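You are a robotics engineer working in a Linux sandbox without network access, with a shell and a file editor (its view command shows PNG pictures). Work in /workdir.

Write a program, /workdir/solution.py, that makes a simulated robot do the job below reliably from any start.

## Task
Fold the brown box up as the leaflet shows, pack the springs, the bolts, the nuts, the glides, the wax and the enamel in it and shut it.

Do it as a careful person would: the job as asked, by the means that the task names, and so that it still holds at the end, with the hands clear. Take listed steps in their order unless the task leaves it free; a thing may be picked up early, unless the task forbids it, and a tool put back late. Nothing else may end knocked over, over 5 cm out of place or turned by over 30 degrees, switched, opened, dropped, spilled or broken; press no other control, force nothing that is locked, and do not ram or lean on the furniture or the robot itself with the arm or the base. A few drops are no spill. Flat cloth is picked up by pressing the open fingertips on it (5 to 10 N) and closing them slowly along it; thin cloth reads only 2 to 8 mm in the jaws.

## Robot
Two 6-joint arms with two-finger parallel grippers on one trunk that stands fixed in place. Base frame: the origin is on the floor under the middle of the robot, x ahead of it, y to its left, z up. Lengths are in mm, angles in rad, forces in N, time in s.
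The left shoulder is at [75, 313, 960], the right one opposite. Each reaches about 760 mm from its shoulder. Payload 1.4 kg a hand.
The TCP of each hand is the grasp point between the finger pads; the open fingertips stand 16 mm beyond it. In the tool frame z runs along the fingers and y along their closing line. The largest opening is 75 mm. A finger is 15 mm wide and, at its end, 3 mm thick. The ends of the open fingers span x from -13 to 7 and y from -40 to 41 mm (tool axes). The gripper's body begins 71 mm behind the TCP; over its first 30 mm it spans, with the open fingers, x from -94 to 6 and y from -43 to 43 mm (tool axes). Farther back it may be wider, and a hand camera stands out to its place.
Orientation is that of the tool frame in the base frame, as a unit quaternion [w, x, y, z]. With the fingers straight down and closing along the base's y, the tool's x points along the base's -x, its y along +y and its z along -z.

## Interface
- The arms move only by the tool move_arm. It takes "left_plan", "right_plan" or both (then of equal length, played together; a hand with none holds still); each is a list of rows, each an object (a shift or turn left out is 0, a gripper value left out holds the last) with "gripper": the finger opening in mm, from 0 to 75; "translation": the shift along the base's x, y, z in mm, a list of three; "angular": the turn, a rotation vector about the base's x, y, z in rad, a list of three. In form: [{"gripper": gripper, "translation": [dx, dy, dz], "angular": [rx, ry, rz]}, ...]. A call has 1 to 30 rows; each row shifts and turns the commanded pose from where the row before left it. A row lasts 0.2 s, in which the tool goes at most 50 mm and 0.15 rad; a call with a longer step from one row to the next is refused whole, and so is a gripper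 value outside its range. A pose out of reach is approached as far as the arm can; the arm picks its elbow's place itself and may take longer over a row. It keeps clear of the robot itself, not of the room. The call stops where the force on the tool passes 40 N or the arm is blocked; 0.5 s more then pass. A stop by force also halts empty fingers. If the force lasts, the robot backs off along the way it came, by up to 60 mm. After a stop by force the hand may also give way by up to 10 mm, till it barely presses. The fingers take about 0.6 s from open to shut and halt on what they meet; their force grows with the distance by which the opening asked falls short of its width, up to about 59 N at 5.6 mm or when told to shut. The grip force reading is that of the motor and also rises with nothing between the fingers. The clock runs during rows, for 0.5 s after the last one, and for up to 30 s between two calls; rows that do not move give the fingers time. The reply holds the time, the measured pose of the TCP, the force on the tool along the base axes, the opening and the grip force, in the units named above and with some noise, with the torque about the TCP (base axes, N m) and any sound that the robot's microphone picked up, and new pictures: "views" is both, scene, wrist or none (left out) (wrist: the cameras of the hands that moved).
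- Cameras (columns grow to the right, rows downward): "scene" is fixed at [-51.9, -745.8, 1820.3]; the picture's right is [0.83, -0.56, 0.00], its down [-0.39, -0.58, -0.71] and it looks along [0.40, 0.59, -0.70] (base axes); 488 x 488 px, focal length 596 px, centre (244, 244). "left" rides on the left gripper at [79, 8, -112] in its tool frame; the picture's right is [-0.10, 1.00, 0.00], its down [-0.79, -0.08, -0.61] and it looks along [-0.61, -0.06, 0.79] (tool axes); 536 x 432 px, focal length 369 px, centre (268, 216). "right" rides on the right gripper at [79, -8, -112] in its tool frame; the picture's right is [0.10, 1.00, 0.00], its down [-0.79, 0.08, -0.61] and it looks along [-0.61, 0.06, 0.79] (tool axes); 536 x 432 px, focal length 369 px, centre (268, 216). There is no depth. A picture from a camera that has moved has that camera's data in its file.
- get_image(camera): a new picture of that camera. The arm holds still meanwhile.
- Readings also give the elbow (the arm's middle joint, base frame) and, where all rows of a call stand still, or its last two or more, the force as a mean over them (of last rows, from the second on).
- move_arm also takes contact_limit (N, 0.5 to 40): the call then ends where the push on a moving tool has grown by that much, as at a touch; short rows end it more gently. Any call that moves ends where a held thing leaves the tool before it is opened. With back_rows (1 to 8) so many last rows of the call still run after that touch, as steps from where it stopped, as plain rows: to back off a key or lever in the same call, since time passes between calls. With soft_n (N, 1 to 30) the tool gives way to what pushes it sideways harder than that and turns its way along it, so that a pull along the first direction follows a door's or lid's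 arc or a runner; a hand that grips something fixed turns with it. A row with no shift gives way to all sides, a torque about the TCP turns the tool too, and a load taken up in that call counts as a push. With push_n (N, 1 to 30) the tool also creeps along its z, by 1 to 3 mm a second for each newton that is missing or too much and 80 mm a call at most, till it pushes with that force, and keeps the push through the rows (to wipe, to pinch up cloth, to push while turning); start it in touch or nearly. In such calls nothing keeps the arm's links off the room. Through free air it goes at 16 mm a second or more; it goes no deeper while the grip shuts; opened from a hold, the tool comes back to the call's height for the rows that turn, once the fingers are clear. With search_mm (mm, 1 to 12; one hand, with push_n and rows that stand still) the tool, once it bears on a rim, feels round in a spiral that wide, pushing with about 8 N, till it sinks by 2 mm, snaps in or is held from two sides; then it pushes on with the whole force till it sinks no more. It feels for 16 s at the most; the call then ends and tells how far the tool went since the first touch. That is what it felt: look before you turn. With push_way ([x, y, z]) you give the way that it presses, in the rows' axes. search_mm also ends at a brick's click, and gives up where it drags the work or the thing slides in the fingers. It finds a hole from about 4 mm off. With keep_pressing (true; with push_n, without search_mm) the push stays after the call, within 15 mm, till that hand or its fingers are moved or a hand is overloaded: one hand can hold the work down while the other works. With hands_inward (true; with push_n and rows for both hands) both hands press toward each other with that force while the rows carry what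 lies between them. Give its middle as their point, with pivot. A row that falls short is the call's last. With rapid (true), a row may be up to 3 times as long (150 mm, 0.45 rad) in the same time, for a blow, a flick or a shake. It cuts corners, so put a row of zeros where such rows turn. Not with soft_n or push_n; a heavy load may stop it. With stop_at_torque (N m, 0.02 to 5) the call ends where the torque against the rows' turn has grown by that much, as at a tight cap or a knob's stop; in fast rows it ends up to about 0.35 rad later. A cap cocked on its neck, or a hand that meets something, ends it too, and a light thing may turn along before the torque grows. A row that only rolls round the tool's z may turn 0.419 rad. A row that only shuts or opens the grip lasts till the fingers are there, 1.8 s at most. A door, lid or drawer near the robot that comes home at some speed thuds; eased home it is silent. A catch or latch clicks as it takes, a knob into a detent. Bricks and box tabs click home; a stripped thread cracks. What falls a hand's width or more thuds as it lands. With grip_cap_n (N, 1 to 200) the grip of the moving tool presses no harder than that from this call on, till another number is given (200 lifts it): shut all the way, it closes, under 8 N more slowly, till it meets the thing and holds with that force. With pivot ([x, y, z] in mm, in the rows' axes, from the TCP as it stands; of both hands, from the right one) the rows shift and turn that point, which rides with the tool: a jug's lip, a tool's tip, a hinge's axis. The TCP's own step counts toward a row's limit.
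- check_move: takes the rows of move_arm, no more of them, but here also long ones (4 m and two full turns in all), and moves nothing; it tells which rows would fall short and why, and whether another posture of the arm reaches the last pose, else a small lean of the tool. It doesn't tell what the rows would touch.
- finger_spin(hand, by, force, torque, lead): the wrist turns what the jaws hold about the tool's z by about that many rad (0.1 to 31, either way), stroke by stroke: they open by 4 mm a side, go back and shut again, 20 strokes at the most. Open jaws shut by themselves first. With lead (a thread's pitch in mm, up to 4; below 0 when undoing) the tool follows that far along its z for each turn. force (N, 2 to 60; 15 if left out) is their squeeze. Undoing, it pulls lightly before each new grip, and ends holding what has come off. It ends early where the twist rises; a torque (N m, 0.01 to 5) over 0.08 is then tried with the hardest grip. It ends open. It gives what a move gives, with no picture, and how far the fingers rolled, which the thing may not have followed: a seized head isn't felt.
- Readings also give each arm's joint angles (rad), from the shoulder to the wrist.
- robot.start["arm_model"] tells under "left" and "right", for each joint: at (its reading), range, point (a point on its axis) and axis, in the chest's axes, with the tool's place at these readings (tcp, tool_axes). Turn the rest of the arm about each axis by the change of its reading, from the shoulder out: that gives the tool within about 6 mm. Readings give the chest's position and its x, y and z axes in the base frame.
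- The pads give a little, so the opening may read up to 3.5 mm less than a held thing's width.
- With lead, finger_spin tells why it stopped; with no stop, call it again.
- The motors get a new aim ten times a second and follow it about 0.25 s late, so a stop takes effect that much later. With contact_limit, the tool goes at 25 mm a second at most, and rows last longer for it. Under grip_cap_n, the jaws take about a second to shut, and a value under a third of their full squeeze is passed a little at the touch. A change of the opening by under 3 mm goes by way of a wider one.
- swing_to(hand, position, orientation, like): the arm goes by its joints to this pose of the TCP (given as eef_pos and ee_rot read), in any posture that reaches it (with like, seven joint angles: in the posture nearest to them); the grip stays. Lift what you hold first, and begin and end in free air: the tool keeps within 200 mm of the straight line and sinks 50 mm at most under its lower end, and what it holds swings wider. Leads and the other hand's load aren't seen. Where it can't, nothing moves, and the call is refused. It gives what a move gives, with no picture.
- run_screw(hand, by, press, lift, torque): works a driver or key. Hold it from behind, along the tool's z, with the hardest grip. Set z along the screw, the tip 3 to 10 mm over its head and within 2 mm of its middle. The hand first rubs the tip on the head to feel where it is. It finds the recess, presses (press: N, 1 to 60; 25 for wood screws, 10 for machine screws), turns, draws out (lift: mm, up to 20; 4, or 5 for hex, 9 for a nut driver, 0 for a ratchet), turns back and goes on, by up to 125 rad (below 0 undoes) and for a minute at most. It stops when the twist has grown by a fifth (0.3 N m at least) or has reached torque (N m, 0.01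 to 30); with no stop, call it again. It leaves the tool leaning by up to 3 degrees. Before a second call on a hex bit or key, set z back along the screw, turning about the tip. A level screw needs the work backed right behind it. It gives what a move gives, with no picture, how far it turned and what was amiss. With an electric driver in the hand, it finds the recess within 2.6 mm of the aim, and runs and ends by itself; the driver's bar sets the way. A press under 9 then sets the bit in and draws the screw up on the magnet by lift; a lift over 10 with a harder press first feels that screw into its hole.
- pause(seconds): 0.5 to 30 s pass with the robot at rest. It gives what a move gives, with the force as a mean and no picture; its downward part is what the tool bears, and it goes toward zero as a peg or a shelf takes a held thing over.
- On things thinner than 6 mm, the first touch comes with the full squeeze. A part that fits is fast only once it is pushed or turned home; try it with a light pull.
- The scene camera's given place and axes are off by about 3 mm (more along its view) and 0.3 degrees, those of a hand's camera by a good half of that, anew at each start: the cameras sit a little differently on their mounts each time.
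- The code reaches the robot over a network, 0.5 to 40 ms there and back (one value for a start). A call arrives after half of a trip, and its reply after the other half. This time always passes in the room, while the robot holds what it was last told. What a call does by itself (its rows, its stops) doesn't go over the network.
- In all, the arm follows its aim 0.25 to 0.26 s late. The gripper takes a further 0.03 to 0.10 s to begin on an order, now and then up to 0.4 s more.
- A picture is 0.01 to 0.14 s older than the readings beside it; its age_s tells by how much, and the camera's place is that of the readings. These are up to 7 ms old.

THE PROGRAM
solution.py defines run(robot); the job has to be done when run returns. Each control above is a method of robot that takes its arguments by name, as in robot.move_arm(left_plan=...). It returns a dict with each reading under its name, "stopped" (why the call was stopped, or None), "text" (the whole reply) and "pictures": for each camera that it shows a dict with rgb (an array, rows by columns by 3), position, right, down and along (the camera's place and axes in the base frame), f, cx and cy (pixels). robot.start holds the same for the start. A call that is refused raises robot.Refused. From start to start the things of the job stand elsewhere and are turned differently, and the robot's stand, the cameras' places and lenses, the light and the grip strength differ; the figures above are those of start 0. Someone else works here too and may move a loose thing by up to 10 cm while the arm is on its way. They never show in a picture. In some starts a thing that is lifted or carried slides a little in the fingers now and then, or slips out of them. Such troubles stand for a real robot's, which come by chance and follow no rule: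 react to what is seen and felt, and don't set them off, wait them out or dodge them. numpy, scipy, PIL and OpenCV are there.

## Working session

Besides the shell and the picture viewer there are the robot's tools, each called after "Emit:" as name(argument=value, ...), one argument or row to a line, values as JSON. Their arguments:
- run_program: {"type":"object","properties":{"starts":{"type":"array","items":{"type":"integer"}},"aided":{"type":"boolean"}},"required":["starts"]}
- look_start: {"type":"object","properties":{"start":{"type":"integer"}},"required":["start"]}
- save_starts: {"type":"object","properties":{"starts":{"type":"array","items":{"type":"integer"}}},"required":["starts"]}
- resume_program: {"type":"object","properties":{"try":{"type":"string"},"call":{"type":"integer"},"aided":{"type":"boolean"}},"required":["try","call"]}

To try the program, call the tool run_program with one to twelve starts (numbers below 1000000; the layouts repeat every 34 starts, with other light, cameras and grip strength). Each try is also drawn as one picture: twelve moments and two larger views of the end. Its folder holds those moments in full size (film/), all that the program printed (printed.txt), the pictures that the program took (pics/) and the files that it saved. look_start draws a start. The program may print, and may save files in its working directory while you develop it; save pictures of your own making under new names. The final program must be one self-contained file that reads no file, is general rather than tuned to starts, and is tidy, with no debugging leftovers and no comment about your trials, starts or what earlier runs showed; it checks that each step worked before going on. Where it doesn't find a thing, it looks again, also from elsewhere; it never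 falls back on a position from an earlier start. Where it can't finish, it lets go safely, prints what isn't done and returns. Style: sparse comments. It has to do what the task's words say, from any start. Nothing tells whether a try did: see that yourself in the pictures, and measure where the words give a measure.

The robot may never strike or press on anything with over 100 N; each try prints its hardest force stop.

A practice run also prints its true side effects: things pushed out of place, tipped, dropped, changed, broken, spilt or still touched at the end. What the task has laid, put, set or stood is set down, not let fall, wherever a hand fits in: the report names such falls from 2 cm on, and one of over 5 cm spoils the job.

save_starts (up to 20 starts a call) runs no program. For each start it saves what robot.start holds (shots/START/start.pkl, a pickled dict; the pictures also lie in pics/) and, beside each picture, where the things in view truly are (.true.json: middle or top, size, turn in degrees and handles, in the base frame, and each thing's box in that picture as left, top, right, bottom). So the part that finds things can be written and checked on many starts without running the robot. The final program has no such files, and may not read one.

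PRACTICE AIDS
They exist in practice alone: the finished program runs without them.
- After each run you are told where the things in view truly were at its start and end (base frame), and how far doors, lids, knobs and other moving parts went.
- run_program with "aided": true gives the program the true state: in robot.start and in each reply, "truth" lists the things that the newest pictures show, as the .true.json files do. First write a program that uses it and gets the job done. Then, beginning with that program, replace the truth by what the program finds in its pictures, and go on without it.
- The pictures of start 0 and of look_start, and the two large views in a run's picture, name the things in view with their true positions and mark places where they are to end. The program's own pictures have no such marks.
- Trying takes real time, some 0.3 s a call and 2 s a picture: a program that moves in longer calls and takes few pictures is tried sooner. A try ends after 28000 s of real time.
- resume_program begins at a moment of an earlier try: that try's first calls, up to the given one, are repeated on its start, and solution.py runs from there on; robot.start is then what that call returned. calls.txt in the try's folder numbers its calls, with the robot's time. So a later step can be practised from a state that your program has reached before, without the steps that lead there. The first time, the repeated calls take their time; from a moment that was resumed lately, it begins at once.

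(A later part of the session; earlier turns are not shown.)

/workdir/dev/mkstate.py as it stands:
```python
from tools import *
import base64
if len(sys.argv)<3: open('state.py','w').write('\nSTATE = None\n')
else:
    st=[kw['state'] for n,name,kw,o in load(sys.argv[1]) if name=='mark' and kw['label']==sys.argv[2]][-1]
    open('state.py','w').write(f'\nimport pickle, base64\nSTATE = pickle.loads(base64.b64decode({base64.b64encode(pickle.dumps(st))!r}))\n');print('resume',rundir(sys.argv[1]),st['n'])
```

```bash
cd /workdir/dev; wc -l *.py | tail -60; cat b.sh; cat kin.py cals.py state.py
```

```text
    40 aided.py
   124 box.py
     2 cals.py
     5 d1.py
     6 d2.py
    18 dry.py
    24 exp1.py
    20 exp2.py
     9 exp3.py
    47 exp4.py
    47 exp5.py
    45 exp6.py
    13 exp7.py
    55 exp8.py
    44 exp9.py
    29 exp_cal.py
    21 exp_grip.py
    85 fit0.py
   122 fold1.py
    24 hand.py
    62 harness.py
   122 items.py
    78 kin.py
    36 lib.py
    36 main.py
     6 mkstate.py
    31 mock.py
    14 mont.py
    90 plan.py
    16 raw.py
    16 rect.py
    40 rig0.py
   128 rig1.py
   163 rig2.py
   208 rig3.py
   181 rigmod.py
   278 see.py
     3 state.py
   461 steps.py
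    19 t1.py
     5 t10.py
    22 t11.py
    12 t12.py
     9 t13.py
    20 t14.py
    17 t15.py
     9 t16.py
    13 t17.py
    15 t18.py
    38 t2.py
    20 t3.py
    36 t4.py
    21 t5.py
    26 t6.py
    40 t7.py
     4 t8.py
    21 t9.py
    25 tools.py
     5 v.py
  3126 total
#!/bin/bash
cd /workdir/dev; python3 mkstate.py "$@"; ./build.sh kin.py cals.py state.py rig3.py box.py plan.py steps.py aided.py main.py harness.py
import re

import numpy as np
import cv2
from scipy.ndimage import gaussian_filter1d as smooth
from scipy.optimize import least_squares
from scipy.spatial.distance import cdist
from scipy.spatial.transform import Rotation as Rot

DOWN = np.diag([-1.0, 1.0, -1.0])
LIMITS = np.array([[-2.58, 3.02], [-1.535, 2.059], [0.035, 3.054], [-1.535, 1.535], [0.035, 3.106], [-2.059, 2.059]])
UPPER, FORE, FORE_BEND, WRIST = 264.0, 252.3, 0.2403, 74.0
TCP_OFF = np.array([44.0, 0.0, 166.4])
SIGN = {'left': 1.0, 'right': -1.0}


def vec(*a):
    return np.array(a, float)


def turn(v):
    return cv2.Rodrigues(np.asarray(v, float))[0]


def log(R):
    return Rot.from_matrix(R).as_rotvec()


def rx(a): return turn([a, 0, 0])
def ry(a): return turn([0, a, 0])
def rz(a): return turn([0, 0, a])


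def quat(q):
    return Rot.from_quat([q[1], q[2], q[3], q[0]]).as_matrix()


def chain(side, q):
    """Joint points, joint axes, TCP and tool axes for six joint angles."""
    s = SIGN[side]
    A = rz(-s * q[0])
    up, out, n = A[:, 2], A[:, 0], A[:, 1]
    p1 = vec(60, 300 * s, 960)
    p2 = p1 + 20 * out
    p3 = p2 + UPPER * (np.sin(q[1]) * out + np.cos(q[1]) * up)
    a = q[1] + q[2] - FORE_BEND
    p4 = p3 + FORE * (np.sin(a) * out + np.cos(a) * up)
    B = A @ ry(q[1] + q[2] + q[3])
    p5 = p4 + WRIST * B[:, 2]
    C = B @ rx(-s * (q[4] - np.pi / 2))
    R = C @ rz(-s * q[5])
    axes = np.array([-s * up, n, n, n, -s * B[:, 0], -s * C[:, 2]])
    return np.array([p1, p2, p3, p4, p5, p5]), axes, p5 + R @ TCP_OFF, R


def fk(side, q):
    return chain(side, q)[2:]


def ik(side, p, R):
    """Joint angles for a tool pose and the margin (rad) to the nearest limit; below 0 it is out of reach."""
    s = SIGN[side]
    w = p - R @ TCP_OFF - vec(60, 300 * s, 960)
    az = np.arctan2(w[1], w[0])
    A = rz(az)
    z = A.T @ R[:, 2]
    pitch = np.arctan2(z[0], z[2]) % (2 * np.pi)
    yaw = -np.arcsin(np.clip(z[1], -1, 1))
    M = (A @ ry(pitch) @ rx(yaw)).T @ R
    r = np.hypot(w[0], w[1]) - 20 - WRIST * np.sin(pitch)
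    h = w[2] - WRIST * np.cos(pitch)
    d = np.hypot(r, h)
    bend = np.arccos(np.clip((d * d - UPPER ** 2 - FORE ** 2) / (2 * UPPER * FORE), -1, 1))
    q2 = np.arctan2(r, h) - np.arctan2(FORE * np.sin(bend), UPPER + FORE * np.cos(bend))
    q3 = bend + FORE_BEND
    q = vec(-s * az, q2, q3, pitch - q2 - q3, np.pi / 2 - s * yaw, -s * np.arctan2(M[1, 0], M[0, 0]))
    margin = min((q - LIMITS[:, 0]).min(), (LIMITS[:, 1] - q).min(), (UPPER + FORE - 6 - d) / 150)
    return q, margin

CALS = {1: {'left': [0.031, 0.011, -0.32, 3.424, -0.921, 1.688, 14.996, 3.793, -4.885, 0.01, -1.058, -0.005, 0.467, -1.728, -0.174, -0.013, -0.098, 0.023], 'right': [-0.273, -0.248, 0.4, -2.082, -0.521, -0.018, -3.724, 1.153, 3.07, -0.028, -0.698, -0.039, 3.624, -0.29, -3.514, -0.018, 0.134, 0.005]}, 11: {'left': [-0.162, 0.166, 0.117, -1.337, -0.911, -0.907, -1.438, 0.142, -1.036, 0.132, -1.404, 0.026, 1.382, 0.589, 0.779, 0.011, 0.028, -0.007], 'right': [0.168, 0.117, -0.101, 1.529, 1.737, -4.171, 9.408, 6.713, -1.807, -0.079, -1.044, 0.025, 2.994, 1.94, 0.174, 0.085, 0.035, -0.045]}}

import pickle, base64
STATE = pickle.loads(base64.b64decode(b'gASVIxkAAAAAAAB9lCiMAW6UTaIBjAV0cnV0aJR9lCiMCWJyb3duIGJveJR9lCiMBG5hbWWUjAlicm93biBib3iUjAZjZW50cmWUXZQoR0B6AAAAAAAAR0BOAAAAAAAAR0CHiAAAAAAAZYwEc2l6ZZRdlChHQGlgAAAAAABHQGggAAAAAABHQAgAAAAAAABljAN5YXeUR8BmYAAAAAAAjAR0aWx0lEsAjApmb290X3RvcF96lF2UKEdAh3gAAAAAAEdAh5AAAAAAAGV1jAdzcHJpbmdzlH2UKGgGjAdzcHJpbmdzlGgIXZQoR0B+EAAAAAAAR0B5oAAAAAAAR0CHsAAAAAAAZWgKXZQoR0BZAAAAAAAAR0BIgAAAAAAAR0AwAAAAAAAAZWgMR0BKgAAAAAAAaA1LCmgOXZQoR0CHIAAAAAAAR0CIOAAAAAAAZXWMBmluc2lkZZR9lChoBowQYnJvd24gYm94IGluc2lkZZSMA3RvcJRdlChHQHoAAAAAAABHQE0AAAAAAABHQIeQAAAAAABlaApdlChHQGYAAAAAAABHQGOAAAAAAABlaAxHwGZgAAAAAAB1jAVib2x0c5R9lChoBowFYm9sdHOUaAhdlChHQH8AAAAAAABHQHLwAAAAAABHQIfIAAAAAABlaApdlChHQE4AAAAAAABHQEIAAAAAAABHQDQAAAAAAABlaAxHwGUAAAAAAABoDUsAaA5dlChHQId4AAAAAABHQIgYAAAAAABldYwEbnV0c5R9lChoBowEbnV0c5RoCF2UKEdAcyAAAAAAAEdAd4AAAAAAAEdAh8AAAAAAAGVoCl2UKEdARQAAAAAAAEdAQAAAAAAAAEdAMwAAAAAAAGVoDEfAWkAAAAAAAGgNSwBoDl2UKEdAh3gAAAAAAEdAiBAAAAAAAGV1jAZnbGlkZXOUfZQojARuYW1llIwGZ2xpZGVzlIwGY2VudHJllF2UKEdAe3AAAAAAAEfAf1AAAAAAAEdAh3AAAAAAAGWMBHNpemWUXZQoR0BMAAAAAAAAR0BCAAAAAAAAR0A0AAAAAAAAZYwDeWF3lEdAQ4AAAAAAAIwEdGlsdJRLAIwKZm9vdF90b3BfepRdlChHQIcgAAAAAABHQIfAAAAAAABldYwDd2F4lH2UKIwEbmFtZZSMA3dheJSMBmNlbnRyZZRdlChHQHRwAAAAAABHwH8QAAAAAABHQIdoAAAAAABljARzaXpllF2UKEdARAAAAAAAA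EdARAAAAAAAAEdAMwAAAAAAAGWMA3lhd5RHQE0AAAAAAACMBHRpbHSUSwCMCmZvb3RfdG9wX3qUXZQoR0CHIAAAAAAAR0CHuAAAAAAAZXWMBmVuYW1lbJR9lChoBowGZW5hbWVslGgIXZQoR0BsoAAAAAAAR8B14AAAAAAAR0CHoAAAAAAAZWgKXZQoR0BBAAAAAAAAR0BBAAAAAAAAR0AzAAAAAAAAZWgMR0BFAAAAAAAAaA1LG2gOXZQoR0CHAAAAAAAAR0CIOAAAAAAAZXWMCnJpZ2h0IHNpZGWUfZQoaAaMFGJyb3duIGJveCByaWdodCBzaWRllGgIXZQoR0BzoAAAAAAAR0BNAAAAAAAAR0CIWAAAAAAAZYwFbW92ZXOUjAV0dXJuc5SMBGF4aXOUXZQoR7+UeuFHrhR7Rz/wAAAAAAAARwAAAAAAAAAAZYwFcGl2b3SUXZQoR0BzoAAAAAAAR0BNAAAAAAAAR0CHiAAAAAAAZYwDbm93lEdAVkAAAAAAAIwJc2h1dF9vcGVulF2UKEdAVoAAAAAAAEcAAAAAAAAAAGV1jA9yaWdodCBmcm9udCBlYXKUfZQojARuYW1llIwZYnJvd24gYm94IHJpZ2h0IGZyb250IGVhcpSMBmNlbnRyZZRdlChHQHVQAAAAAABHQGJgAAAAAABHQIhYAAAAAABljAdoYW5kbGVzlF2UXZQoR0B2wAAAAAAAR0BiYAAAAAAAR0CIOAAAAAAAZWGMBW1vdmVzlIwFdHVybnOUjARheGlzlF2UKEcAAAAAAAAAAEcAAAAAAAAAAEe/8AAAAAAAAGWMBXBpdm90lF2UKEdAc4AAAAAAAEdAYmAAAAAAAEdAiGAAAAAAAGWMA25vd5RHQFaMzMzMzM2MCXNodXRfb3BlbpRdlChHQFaAAAAAAABHAAAAAAAAAABldYwOcmlnaHQgYmFjayBlYXKUfZQoaAaMGGJyb3duIGJveCByaWdodCBiYWNrIGVhcpRoCF2UKEdAdZAAAAAAAEfAQgAAAAAAAEdAiGAAAAAAAGWMB2hhbmRsZXOUXZRdlChHQHcAAAAAAABHwEIAAAAAAABHQIhAAAAAAABlYWhKjAV0dXJuc5RoTF2UKEe/lHrhR64Ue0cAAAAAAAAAAEc/8AAAAAAAAGVoTl2UKEdAc8AAAAAAAEfAQgAAAAAAAEdAiGAAAAAAAGVoUEdAVhMzMzMzM2hRXZQoR0BWgAAAAAAARwAAAAAAAAAAZXWMCmZyb250IHdhbGyUfZQojARuYW1llIwUYnJvd24gYm94IGZyb250IHdhbGyUjAZjZW50cmWUXZQoR0B54AAAAAAAR0BjIAAAAAAAR0CIWAAAAAAAZYwFbW92ZXOUjAV0dXJuc5SMBGF4aXOUXZQoRz/wAAAAAAAARz+EeuFHrhR7RwAAAAAAAAAAZYwFcGl2b3SUXZQoR0B54AAAAAAAR0BjAAAAAAAAR0CHgAAAAAAAZYwDbm93lEdAVmAAAAAAAIwJc2h1dF9vcGVulF2UKEdAVoAAAAAAAEcAAAAAAAAAAGV1jAhsaWQgZmxhcJR9lChoBowSYnJvd24gYm94IGxpZCBmbGFwlGgIXZQoR0B6YAAAAAAAR8BxcAAAAAAAR0CIMAAAAAAAZWhpXZRdlChHQHpgAAAAAABHwHGgAAAAAABHQIigAAAAAABlYWhKjAV0dXJuc5RoTF2UKEe/8AAAAAAAAEe/lHrhR64Ue0cAAAAAAAAAAGVoTl2UKEdAemAAAAAAAEfAcRAAAAAAAEdAh4AAAAAAAGVoUEdAUuAAAAAAAGhRXZQoR0BWgAAAAAAARwAAAAAAAAAAZXWMCHdhbGwgdG9wlH2UKGhyjBJicm93biBib3ggd2FsbCB0b3CUaHRdlChHQHngAAAAAABHQGKgAAAAAABHQIkwAAAAAABlaHaMBXR1cm5zlGh4XZQoRz/wAAAAAAAARz+EeuFHrhR7RwAAAAAAAAAAZWh6XZQoR0B54AAAAAAAR0BjIAAAAAAAR0CJKAAAAAAAZWh8R0BVZmZmZmZmaH1dlChHQFaAAAAAAABHAAAAAAAAAABldYwKaW5uZXIgd2FsbJR9lChocowUYnJvd24gYm94IGlubmVyIHdhbGyUaHRdlChHQHngAAAAAABHQGIgAAAAAABHQIhgAAAAAABljAdoYW5kbGVzlF2UXZQoR0B54AAAAAAAR0BiIAAAAAAAR0CH0AAAAAAAZWFodowFdHVybnOUaHhdlChHP/AAAAAAAABHP4R64UeuFHtHAAAAAAAAAABlaHpdlChHQHngAAAAAABHQGJAAAAAAABHQIkwAAAAAABlaHxHQFdmZmZmZmZofV2UKEdAVoAAAAAAAEcAAAAAA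AAAAGV1jA1wYWNraW5nIGJvYXJklH2UKGgGjA1wYWNraW5nIGJvYXJklGgIXZQoR0B5sAAAAAAAR8A9AAAAAAAAR0CHSAAAAAAAZWgKXZQoR0CK4AAAAAAAR0B1QAAAAAAAR0AmAAAAAAAAZWgMR8BWgAAAAAAAaA1LAGgOXZQoR0CHIAAAAAAAR0CHeAAAAAAAZXWMDnJpZ2h0IGxpZCB3aW5nlH2UKGgGjBhicm93biBib3ggcmlnaHQgbGlkIHdpbmeUaAhdlChHQHRQAAAAAABHwGdgAAAAAABHQIgoAAAAAABlaGldlF2UKEdAdHAAAAAAAEfAaOAAAAAAAEdAiKgAAAAAAGVhaEqMBXR1cm5zlGhMXZQoR7+UeuFHrhR7Rz/wAAAAAAAARwAAAAAAAAAAZWhOXZQoR0B0MAAAAAAAR8BnAAAAAAAAR0CHgAAAAAAAZWhQR0BXpmZmZmZmaFFdlChHQFaAAAAAAABHAAAAAAAAAABldYwDbGlklH2UKGgGjA1icm93biBib3ggbGlklGgIXZQoR0B6QAAAAAAAR8BmwAAAAAAAR0CHgAAAAAAAZWhKjAV0dXJuc5RoTF2UKEe/8AAAAAAAAEe/lHrhR64Ue0cAAAAAAAAAAGVoTl2UKEdAejAAAAAAAEfAVoAAAAAAAEdAh4AAAAAAAGVoUEc/uZmZmZmZmmhRXZQoR0BWgAAAAAAARwAAAAAAAAAAZXWMDWxlZnQgbGlkIHdpbmeUfZQoaAaMF2Jyb3duIGJveCBsZWZ0IGxpZCB3aW5nlGgIXZQoR0CAEAAAAAAAR8Bm4AAAAAAAR0CIKAAAAAAAZWhpXZRdlChHQIAAAAAAAABHwGiAAAAAAABHQIioAAAAAABlYWhKjAV0dXJuc5RoTF2UKEc/lHrhR64Ue0e/8AAAAAAAAEcAAAAAAAAAAGVoTl2UKEdAgCgAAAAAAEfAZoAAAAAAAEdAh4AAAAAAAGVoUEdAWJmZmZmZmmhRXZQoR0BWgAAAAAAARwAAAAAAAAAAZXWMCWJhY2sgd2FsbJR9lChoBowTYnJvd24gYm94IGJhY2sgd2FsbJRoCF2UKEdAeiAAAAAAAEfAUAAAAAAAAEdAh4gAAAAAAGVoSowFdHVybnOUaExdlChHv/AAAAAAAABHv5R64UeuFHtHAAAAAAAAAABlaE5dlChHQHogAAAAAABHwEKAAAAAAABHQIeIAAAAAABlaFBHv7mZmZmZmZpoUV2UKEdAVoAAAAAAAEcAAAAAAAAAAGV1jAlsZWZ0IHNpZGWUfZQoaAaME2Jyb3duIGJveCBsZWZ0IHNpZGWUaAhdlChHQIAwAAAAAABHQE6AAAAAAABHQIhYAAAAAABlaEqMBXR1cm5zlGhMXZQoRz+UeuFHrhR7R7/wAAAAAAAARwAAAAAAAAAAZWhOXZQoR0CAKAAAAAAAR0BOgAAAAAAAR0CHiAAAAAAAZWhQR0BWQAAAAAAAaFFdlChHQFaAAAAAAABHAAAAAAAAAABldYwObGVmdCBmcm9udCBlYXKUfZQoaFWMGGJyb3duIGJveCBsZWZ0IGZyb250IGVhcpRoV12UKEdAfmAAAAAAAEdAYqAAAAAAAEdAiFgAAAAAAGVoWV2UXZQoR0B88AAAAAAAR0BioAAAAAAAR0CICAAAAAAAZWFoXIwFdHVybnOUaF5dlChHP4R64UeuFHtHAAAAAAAAAABHP/AAAAAAAABlaGBdlChHQIAYAAAAAABHQGLAAAAAAABHQIhgAAAAAABlaGJHQFaMzMzMzM1oY12UKEdAVoAAAAAAAEcAAAAAAAAAAGV1jA1sZWZ0IGJhY2sgZWFylH2UKGgGjBdicm93biBib3ggbGVmdCBiYWNrIGVhcpRoCF2UKEdAfqAAAAAAAEfAQQAAAAAAAEdAiGAAAAAAAGVoaV2UXZQoR0B9QAAAAAAAR8BCAAAAAAAAR0CICAAAAAAAZWFoSowFdHVybnOUaExdlChHv5R64UeuFHtHAAAAAAAAAABHv/AAAAAAAABlaE5dlChHQIBAAAAAAABHwEAAAAAAAABHQIhgAAAAAABlaFBHQFWAAAAAAABoUV2UKEdAVoAAAAAAAEcAAAAAAAAAAGV1jAtib3ggbGVhZmxldJR9lCiMBG5hbWWUjAtib3ggbGVhZmxldJSMBmNlbnRyZZRdlChHQIcYAAAAAABHQEMAAAAAAABHQItIAAAAAABljARzaXpllF2UKEdAekAAAAAAAEdAaCAAAAAAAEdAcJAAAAAAAGWMA3lhd5RHwFeAAAAAAACMBHRpbHSUSwCMCmZvb3RfdG9wX3qUXZQoR0CHIAAAAAAAR0CPaAAAAAAAZXV1jAVsYWJlbJSMCWZsYXBfb3Zlc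pSMA2pvYpR9lCiMBWFuZ2xllH2UKIwEYmFzZZRHAAAAAAAAAACMBWZyb250lEdAVmAAAAAAAIwDdG9wlEdAVWZmZmZmZowFaW5uZXKUR0BXZmZmZmZmjARiYWNrlEe/uZmZmZmZmowDbGlklEc/uZmZmZmZmowEZmxhcJRHQFLgAAAAAACMBG5lYXKUR0BWQAAAAAAAjA5uZWFyIGZyb250IGVhcpRHQFaMzMzMzM2MDW5lYXIgYmFjayBlYXKUR0BWEzMzMzMzjAluZWFyIHdpbmeUR0BXpmZmZmZmjANmYXKUR0BWQAAAAAAAjA1mYXIgZnJvbnQgZWFylEdAVozMzMzMzYwMZmFyIGJhY2sgZWFylEdAVYAAAAAAAIwIZmFyIHdpbmeUR0BYmZmZmZmadYwFYm9hcmSUjBZudW1weS5fY29yZS5tdWx0aWFycmF5lIwMX3JlY29uc3RydWN0lJOUjAVudW1weZSMB25kYXJyYXmUk5RLAIWUQwFilIeUUpQoSwFLA4WUagcBAACMBWR0eXBllJOUjAJmOJSJiIeUUpQoSwOMATyUTk5OSv////9K/////0sAdJRiiUMYAAAAAACgeUAAAAAAAABKQAAAAAAAeIdAlHSUYnWMA3JpZ5R9lCiMA2NhbJR9lCiMBGxlZnSUagYBAABqCQEAAEsAhZRqCwEAAIeUUpQoSwFLEoWUahMBAACJQ5BYObTIdr6fP7pJDAIrh4Y/exSuR+F61L8xCKwcWmQLQEa28/3UeO2/NV66SQwC+z/LoUW28/0tQPLSTWIQWA5ACtejcD2KE8B7FK5H4XqEPyGwcmiR7fC/exSuR+F6dL8X2c73U+PdP9nO91Pjpfu/EoPAyqFFxr85tMh2vp+Kv0oMAiuHFrm/WmQ730+Nlz+UdJRijAVyaWdodJRqBgEAAGoJAQAASwCFlGoLAQAAh5RSlChLAUsShZRqEwEAAIlDkEa28/3UeNG/WDm0yHa+z7+amZmZmZnZPw4tsp3vpwDAeekmMQis4L8730+Nl26Sv5huEoPAyg3AppvEILBy8j+PwvUoXI8IQHnpJjEIrJy/vHSTGARW5r8rhxbZzvejv8uhRbbz/QxAj8L1KFyP0r/pJjEIrBwMwDvfT42XbpK/9P3UeOkmwT97FK5H4Xp0P5R0lGJ1jAFvlGoGAQAAagkBAABLAIWUagsBAACHlFKUKEsBSwOFlGoTAQAAiUMYAAAAAAAAekAAAAAAAABOQAAAAAAAeIdAlHSUYowBRpRqBgEAAGoJAQAASwCFlGoLAQAAh5RSlChLAUsDSwOGlGoTAQAAiUNIiq/1l8D+7z8e3YkrC9+RvwAAAAAAAAAAHt2JKwvfkT+Kr/WXwP7vPwAAAAAAAAAAAAAAAAAAAAAAAAAAAAAAAAAAAAAAAPA/lHSUYowDY21klH2UKGocAQAAagYBAABqCQEAAEsAhZRqCwEAAIeUUpQoSwFLA4WUahMBAACJQxjiTHR5nrx5QAHq66iA92PA72vBIIrjiECUdJRiagYBAABqCQEAAEsAhZRqCwEAAIeUUpQoSwFLA0sDhpRqEwEAAIlDSP4I78KPmum/mjRfkz0V4r/LzZcc/cDJP2XiuYVgMeO/pfMPiOpG6D99PRFUsEfQv3ckbSnaOIK/2rZco82/1L9E19o0LUXuv5R0lGKGlGojAQAAagYBAABqCQEAAEsAhZRqCwEAAIeUUpQoSwFLA4WUahMBAACJQxjOHvKnjadyQNyxOWP6En/AjL3TqF2XjUCUdJRiagYBAABqCQEAAEsAhZRqCwEAAIeUUpQoSwFLA0sDhpRqEwEAAIlDSI/SrYQ6+u+/dXRfRMZVib8Df2HpSiSiv6rbx5YFRYq/a/EQ2ar+7z+XmXEcJPiJP0OXUwj6DqI/Zja/977hij9Dsa1gMvrvv5R0lGKGlHWMA2FpbZR9lChqHAEAAGoGAQAAagkBAABLAIWUagsBAACHlFKUKEsBSwaFlGoTAQAAiUMwaLgrlbO46j8ntDphJNbxP97WRmSST+0/WCRprYn46D+vaHFekej4P0QFXw+b0vc/lHSUYmojAQAAagYBAABqCQEAAEsAhZRqCwEAAIeUUpQoSwFLBoWUahMBAACJQzAFn7MG/Tzjv0YXx+gAddQ/5LdTtWV9+T9aVCv8KB70P1fMxSKbZ/k/OIRl6L5m47+UdJRidYwEZHJhZ5R9lChqHAEAAGoGAQAAagkBAABLAIWUagsBAACHlFKUKEsBSwaFlGoTAQAAiUMwGBWShEhERj85nVKiRt9xv/VhtwNxmGy/OZ1SokbfgT8OWk2qdgZ+vxRJ0StPHoC/lHSUYmojAQAAagYBAABqCQEAAEsAhZRqCwEAAIeUUpQoSwFLB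oWUahMBAACJQzBGmZ11SZZivzmdUqJG33G/9WG3A3GYbD85nVKiRt+BPw5aTap2Bn6/WROOss2og7+UdJRidYwGc291bmRzlF2UKIwFY2xpY2uUjAVjbGlja5RljAdzbGlwcGVklIh1dS4='))
```

```bash
cd /workdir/dev; cat rig3.py box.py
```

```text
FLEX = vec(0, 0.03, 0.11, 0.33, 0.53, 0)
PLAY = vec(0, 0.11, 0.15, 0.14, 0.12, 0)
MASSES = vec(1.2, 1.0, 0.45, 0.4, 0.7) * 9.81e-3
STIFF = vec(200, 330, 300, 12, 12, 9)
STICK = np.radians([.13, .25, .2, .5, .42, .55])
TIP = vec(0, 0, 16)
UP = vec(0, 0, 1)
OTHER = {'left': 'right', 'right': 'left'}


class Trouble(Exception):
    pass


def true_pose(side, q, x, load=0):
    """Where the tool truly is, given joint readings, the arm's calibration x and outside torques."""
    pts, axes, p, R = chain(side, q)
    cs = np.array([(pts[1] + pts[2]) / 2, (pts[2] + pts[3]) / 2, (pts[3] + pts[4]) / 2, pts[4] + R[:, 2] * 20, pts[4] + R @ vec(5, 0, 70)])
    t = np.zeros(6)
    for j in range(1, 6):
        d = MASSES[j - 1:] @ (cs[j - 1:] - pts[j])
        t[j] = d[0] * axes[j][1] - d[1] * axes[j][0]
    t = t - load
    p, R = fk(side, q + np.radians(x[:6] + FLEX * t + PLAY * np.tanh(t / .05)))
    B = turn(np.radians(x[9:12]))
    o = vec(60, 300 * SIGN[side], 920)
    return B @ (p - o) + o + x[6:9], B @ R


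def unit(v):
    return np.asarray(v, float) / np.linalg.norm(v)


def aim(z, x):
    z = unit(z)
    x = unit(vec(*x) - z * (z @ x))
    return np.array([x, np.cross(z, x), z]).T


def swivel(axis, deg):
    return turn(np.asarray(axis) * np.radians(deg))


def level(deg):
    return vec(np.cos(np.radians(deg)), np.sin(np.radians(deg)), 0)


class Way:
    """A hand's goal: the tool point `at` lies at p, with axes R, and pushes with `force`."""

    def __init__(self, p, R, grip=None, force=(0, 0, 0), at=TIP):
        self.p, self.R, self.grip, self.force, self.at = vec(*p), R, grip, vec(*force), vec(*at)

    def but(self, **kw):
        return Way(**{**self.__dict__, **kw})

    def by(self, d):
        return self.but(p=self.p + d)

    def slack(self):
        return self.but(force=(0, 0, 0))

    def tcp(self):
        return self.p - self.R @ self.at


class Rig:
    """Both arms, moved in a working frame with origin o and axes F."""

    def __init__(self, robot):
        self.robot = robot
        self.last = robot.start
        self.cal = {s: np.zeros(18) for s in SIGN}
        self.o, self.F = vec(0, 0, 0), np.eye(3)
        self.cmd = {s: self.read(s) for s in SIGN}
        self.aim = {s: self.q(s) for s in SIGN}
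        self.drag = {s: np.zeros(6) for s in SIGN}
        self.goal = {}
        self.sounds, self.slipped = [], False

    def read(self, s):
        return vec(*self.last[s + '_eef_pos']), quat(self.last[s + '_ee_rot'])

    def q(self, s):
        return np.delete(self.last[s + '_joint angles'], 2)

    def strain(self, s):
        return STIFF * (ik(s, *self.cmd[s])[0] - ik(s, *self.read(s))[0] - self.drag[s])

    def here(self, s, at=TIP, loaded=False):
        q = self.q(s)
        p, R = true_pose(s, q, self.cal[s], self.strain(s) if loaded else 0)
        p = p + self.read(s)[0] - fk(s, q)[0]
        return Way(self.F.T @ (p + R @ at - self.o), self.F.T @ R, at=at)

    def push(self, s, at=TIP):
        """The force that the tool exerts, from how far the joints trail their aims."""
        pts, axes, p, R = chain(s, self.q(s))
        doubt = STIFF * np.maximum(STICK, .004)
        J = np.cross(axes, p + R @ at - pts) / 1000
        return self.F.T @ np.linalg.lstsq(J / doubt[:, None], self.strain(s) / doubt, rcond=None)[0]

    def joints(self, s, w, rounds=3):
        """Joint readings at which the hand is truly at w, the torques for its push, and the margin of reach."""
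        R = self.F @ w.R
        p = self.F @ w.tcp() + self.o
        pr, Rr = p, R
        for _ in range(rounds):
            q = ik(s, pr, Rr)[0]
            pts, axes, p0, R0 = chain(s, q)
            tau = (np.cross(p0 + R0 @ w.at - pts, self.F @ w.force) * axes).sum(1) / 1000
            pt, Rt = true_pose(s, q, self.cal[s], tau)
            pr, Rr = p - (pt - p0), R0 @ Rt.T @ R
        q, m = ik(s, pr, Rr)
        return q, tau, m

    def command(self, s, w):
        q, tau, m = self.joints(s, w)
        if m < 0:
            print('  REACH', s, w.p, np.degrees(q), round(m, 2))
        if w is not self.goal.get(s):
            self.drag[s] = np.clip(self.drag[s] + 4 * (q - self.aim[s]), -STICK, STICK)
        self.aim[s], self.goal[s] = q, w
        return fk(s, q + tau / STIFF + self.drag[s])

    def guard(self, stations):
        """Refuses a move on which the arms would come too near each other."""
        now = {s: self.q(s) for s in SIGN}
        least = min(10, ball_gap(*[arm_balls(s, now[s]) for s in SIGN]) - 3)
        for station in stations:
            then = {**now, **{s: self.joints(s, w, 1)[0] for s, w in station.items()}}
            for k in (.33, .67, 1):
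                if ball_gap(*[arm_balls(s, now[s] + k * (then[s] - now[s])) for s in SIGN]) < least:
                    raise Trouble('the arms would meet')
            now = then

    def go(self, goals, step=35, rot=.12, rest=0, views='none', **kw):
        """Moves the hands through their lists of ways; False if the move ended early."""
        goals = {s: g if isinstance(g, list) else [g] for s, g in goals.items()}
        plans, passed = {s: [] for s in goals}, {s: [self.cmd[s]] for s in goals}
        count = max(len(g) for g in goals.values())
        self.guard([{s: g[min(k, len(g) - 1)] for s, g in goals.items()} for k in range(count)])
        for k in range(count):
            legs = {}
            for s, g in goals.items():
                w = g[min(k, len(g) - 1)]
                p, R = self.command(s, w)
                legs[s] = p - self.cmd[s][0], log(R @ self.cmd[s][1].T), w.grip
                self.cmd[s] = p, R
            n = int(max(1, *[np.ceil(max(np.linalg.norm(d) / step, np.linalg.norm(a) / rot)) for d, a, _ in legs.values()]))
            for s, (d, a, grip) in legs.items():
                row = {'translation': (d / n).tolist(), 'angular': (a / n).tolist()}
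                plans[s] += [row if grip is None else {**row, 'gripper': float(grip)}] * n
                p, R = passed[s][-1]
                passed[s] += [(p + d * (j + 1) / n, turn(a * (j + 1) / n) @ R) for j in range(n)]
        n = len(plans[s]) + rest
        for i in range(0, n, 30):
            rows = {s + '_plan': (p + [{}] * rest)[i:i + 30] for s, p in plans.items()}
            self.note(self.robot.move_arm(**rows, views=views if i + 30 >= n else 'none', **kw))
            short = [k for k in self.last if 'out of reach' in k]
            if self.last['stopped'] or short:
                print('  STOP', (self.last['stopped'] or '')[:70], [(k, self.last[k]) for k in short])
                self.slipped = 'held thing' in (self.last['stopped'] or '')
                done = i + int(re.search(r'row (\d+)', self.last['stopped'])[1]) if self.slipped else 0
                for s in SIGN:
                    self.pin(s, passed[s][min(done, len(passed[s]) - 1)] if self.slipped and s in goals else self.read(s))
                return False
        return True

    def note(self, reply):
        self.last = reply
        self.sounds += re.findall('[a-z]+', str(reply.get('heard', '')))

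    def pin(self, s, pose):
        """A stop leaves the commanded pose unknown; a swing to a stated pose close by settles it."""
        for p, R in (pose, self.read(s), (self.read(s)[0] + 3 * UP, self.read(s)[1])):
            try:
                self.note(self.robot.swing_to(hand=s, position=p.tolist(), orientation=np.roll(Rot.from_matrix(R).as_quat(), 1).tolist(), like=self.last[s + '_joint angles']))
            except self.robot.Refused as e:
                print('  refused', s, e)
                continue
            if not self.last['stopped']:
                self.cmd[s] = p, R
                return
        self.cmd[s] = self.read(s)

    def reach(self, s, ways, tol=1., **kw):
        """Goes to a pose in free air and works off what joint friction leaves."""
        ok = self.go({s: ways}, rest=3, **kw)
        w = self.goal[s]
        for _ in range(3):
            if not ok or abs(w.p - self.here(s, w.at).p).max() < tol:
                break
            e = self.aim[s] - ik(s, *self.read(s))[0]
            fresh = np.where(e * self.drag[s] > 0, self.drag[s] + e, np.sign(e) * STICK * .8)
            self.drag[s] = np.where(abs(e) > vec(1, 1, 1.5, 2.5, 2.5, 5) * 1e-3, fresh, self.drag[s])
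            ok = self.go({s: w}, rest=2)
        return ok

    def wait(self, seconds):
        self.note(self.robot.pause(seconds=seconds))

    def show(self, label, s):
        g = self.goal[s]
        h = self.here(s, g.at, True)
        print(f'{self.robot.n} {label} {s[0]} at', h.p, 'err', h.p - g.p, np.degrees(log(h.R @ g.R.T)), 'push', self.push(s, g.at))


def both_halves(half):
    return half + [(-x, y) for x, y in half[::-1]]


def blank():
    """name: parent, hinge point, outward direction and outline, as the blank lies flat."""
    parts = {'base': (None, (0, 0), (0, 1), both_halves([(101.6, -96.6), (101.6, 96.3)])),
             'front': ('base', (0, 96.3), (0, 1), both_halves([(101, 96.3), (101, 149.5)])),
             'top': ('front', (0, 149.5), (0, 1), both_halves([(98.5, 149.5), (98, 156.3)])),
             'inner': ('top', (0, 156.3), (0, 1), both_halves([(97.8, 156.3), (96.8, 206.3)])),
             'back': ('base', (0, -96.6), (0, -1), both_halves([(101, -149.7), (101, -96.6)])),
             'lid': ('back', (0, -149.7), (0, -1), both_halves([(97, -332.5), (97, -149.7)])),
             'flap': ('lid', (0, -332.5), (0, -1), both_halves([(81, -378), (92, -332.5)]))}
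    for side, m in (('near', -1), ('far', 1)):
        def mirrored(points, n=1):
            return [(m * x, n * y) for x, y in points][::m * n]
        parts[side] = ('base', (m * 101.6, 0), (m, 0), mirrored([(101.6, -93.3), (154.7, -93.3), (154.7, 93.3), (101.6, 93.3)]))
        for end, n in (('front', 1), ('back', -1)):
            parts[f'{side} {end} ear'] = (side, (m * 128, n * 93.3), (0, n), mirrored([(104, 93.3), (152.8, 93.3), (152.8, 132), (142.3, 153.1), (104, 153.1)], n))
        parts[side + ' wing'] = ('lid', (m * 97, -255), (m, 0), mirrored([(97, -325.8), (142.3, -310), (142.4, -204), (122.8, -176.5), (108, -163), (97, -156)]))
    return {k: (p, vec(*h, 1.5), vec(*u, 0), np.array(o, float)) for k, (p, h, u, o) in parts.items()}


PARTS = blank()


def frames(angles):
    """Each panel's rotation and shift from the flat blank, for crease angles in degrees."""
    out = {}
    for name, (parent, hinge, u, _) in PARTS.items():
        if parent is None:
            out[name] = np.eye(3), np.zeros(3)
        else:
            R, t = out[parent]
            Q = swivel(np.cross(u, UP), angles[name])
            out[name] = R @ Q, R @ (hinge - Q @ hinge) + t
    return out


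def crease(angles, name):
    """A crease's middle, its flap's direction when unfolded, and the direction that the flap first moves in."""
    parent, hinge, u, _ = PARTS[name]
    R, t = frames(angles)[parent]
    return R @ hinge + t, R @ u, R @ UP


def span(name):
    _, hinge, u, outline = PARTS[name]
    return ((outline - hinge[:2]) @ u[:2]).max()


def grid(xs, ys, zs):
    return np.stack(np.meshgrid(xs, ys, zs), -1).reshape(-1, 3)


FINGER_RIBS = ((16, -6, 3), (6, -16, 5), (-6, -28, 7.5), (-18, -40, 10), (-30, -52, 14), (-45, -82, 20), (-60, -92, 25))
FINGER = np.array([(x, y, z) for z, back, thick in FINGER_RIBS for x in np.linspace(back, 6, 2 + int(-back / 22)) for y in (0, thick)])
PALM = np.r_[grid(np.linspace(-94, 6, 6), np.linspace(-45, 45, 5), (-71, -101)),
             [(-44 + 36 * np.cos(a), 36 * np.sin(a), z) for a in np.arange(8) * np.pi / 4 for z in (-122, -144)],
             grid((25, 48), (0,), (-110,)), grid((67, 99), (-22, 0, 22), (-102, -134))]
HAND_BALLS = np.array([(-6, 0, 0, 18), (-22, 0, -38, 30), (-62, 0, -55, 32), (-44, 0, -125, 42), (35, 0, -110, 14), (60, 0, -114, 14), (83, 0, -118, 24)]
                      + [(x, y, -85, 33) for x in (-20, -68) for y in (-20, 20)])


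def hand_cloud(grip):
    f = FINGER + (0, (grip or 0) / 2, 0)
    f[:, 1] = np.minimum(f[:, 1], 52)
    return np.r_[f, f * (1, -1, 1), PALM]


def arm_balls(side, q, grip=0):
    """Balls (x, y, z, radius) that cover an arm."""
    (_, shoulder, elbow, wrist, roll, _), axes, p, R = chain(side, q)
    across, motor = axes[1], axes[4] * SIGN[side]
    along = turn(across * FORE_BEND) @ unit(wrist - elbow)
    balls = [(*shoulder + (elbow - shoulder) * k, 34) for k in (.4, .55, .7, .85)]
    balls += [(*p + across * k, 36) for p in (elbow, (elbow + wrist - along * 170) / 2, wrist - along * 170) for k in (-20, 20)]
    balls += [(*wrist - along * k, 34) for k in (35, 70, 105, 140)]
    balls += [(*wrist, 42), (*(wrist + roll) / 2 + motor * 30, 40)] + [(*roll + motor * k, 37) for k in (0, 35, 70)]
    hand = HAND_BALLS + (0, 0, 0, (grip or 0) / 3) * (HAND_BALLS[:, 2:3] > -60)
    return np.r_[balls, np.c_[hand[:, :3] @ R.T + p, hand[:, 3]]]


def ball_gap(a, b):
    return (cdist(a[:, :3], b[:, :3]) - a[:, 3:] - b[:, 3]).min()


def panel_gap(points, placed, skip=()):
    gap = 1e3
    for name, (R, t) in placed.items():
        if name not in skip:
            outline = PARTS[name][3]
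            P = (points - t) @ R
            d = np.maximum(np.maximum((*outline.min(0), 0) - P, P - (*outline.max(0), 3)), 0)
            gap = min(gap, np.sqrt((d * d).sum(1).min()))
    return gap


def finger_skin():
    z, back, thick = np.array(FINGER_RIBS[::-1], float).T
    return np.array([(x, y, h) for h in np.arange(16, -50, -2.) for x in np.linspace(np.interp(h, z, back), 6, 5) for y in (0, np.interp(h, z, thick))])


SKIN = finger_skin()


def within(outline, P):
    edge = np.roll(outline, -1, 0) - outline
    side = edge[:, 0] * (P[:, 1, None] - outline[:, 1]) - edge[:, 1] * (P[:, 0, None] - outline[:, 0])
    return (side >= 0).all(1) | (side <= 0).all(1)


def touching(placed, name, spot, R, force, face=1, grip=0):
    """The way in which a hand, a fingertip over a spot of the flat blank, bears on that panel's outer (1) or inner (-1) face."""
    Q, t = placed[name]
    skin, tip = np.r_[SKIN, SKIN * (1, -1, 1)], TIP
    if grip:
        finger = np.sign(R[2, 1])
        skin, tip = (SKIN + (0, grip / 2, 0)) * (1, finger, 1), TIP + (0, finger * grip / 2, 0)
    P = (skin - tip) @ R.T @ Q + (*spot, 0)
    k = np.argmax(np.where(within(PARTS[name][3], P), P[:, 2] * face, -1e3))
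    return Way(Q @ (*P[k, :2], 1.5 - 1.5 * face) + t, R, grip, Q[:, 2] * face * force, skin[k])
```

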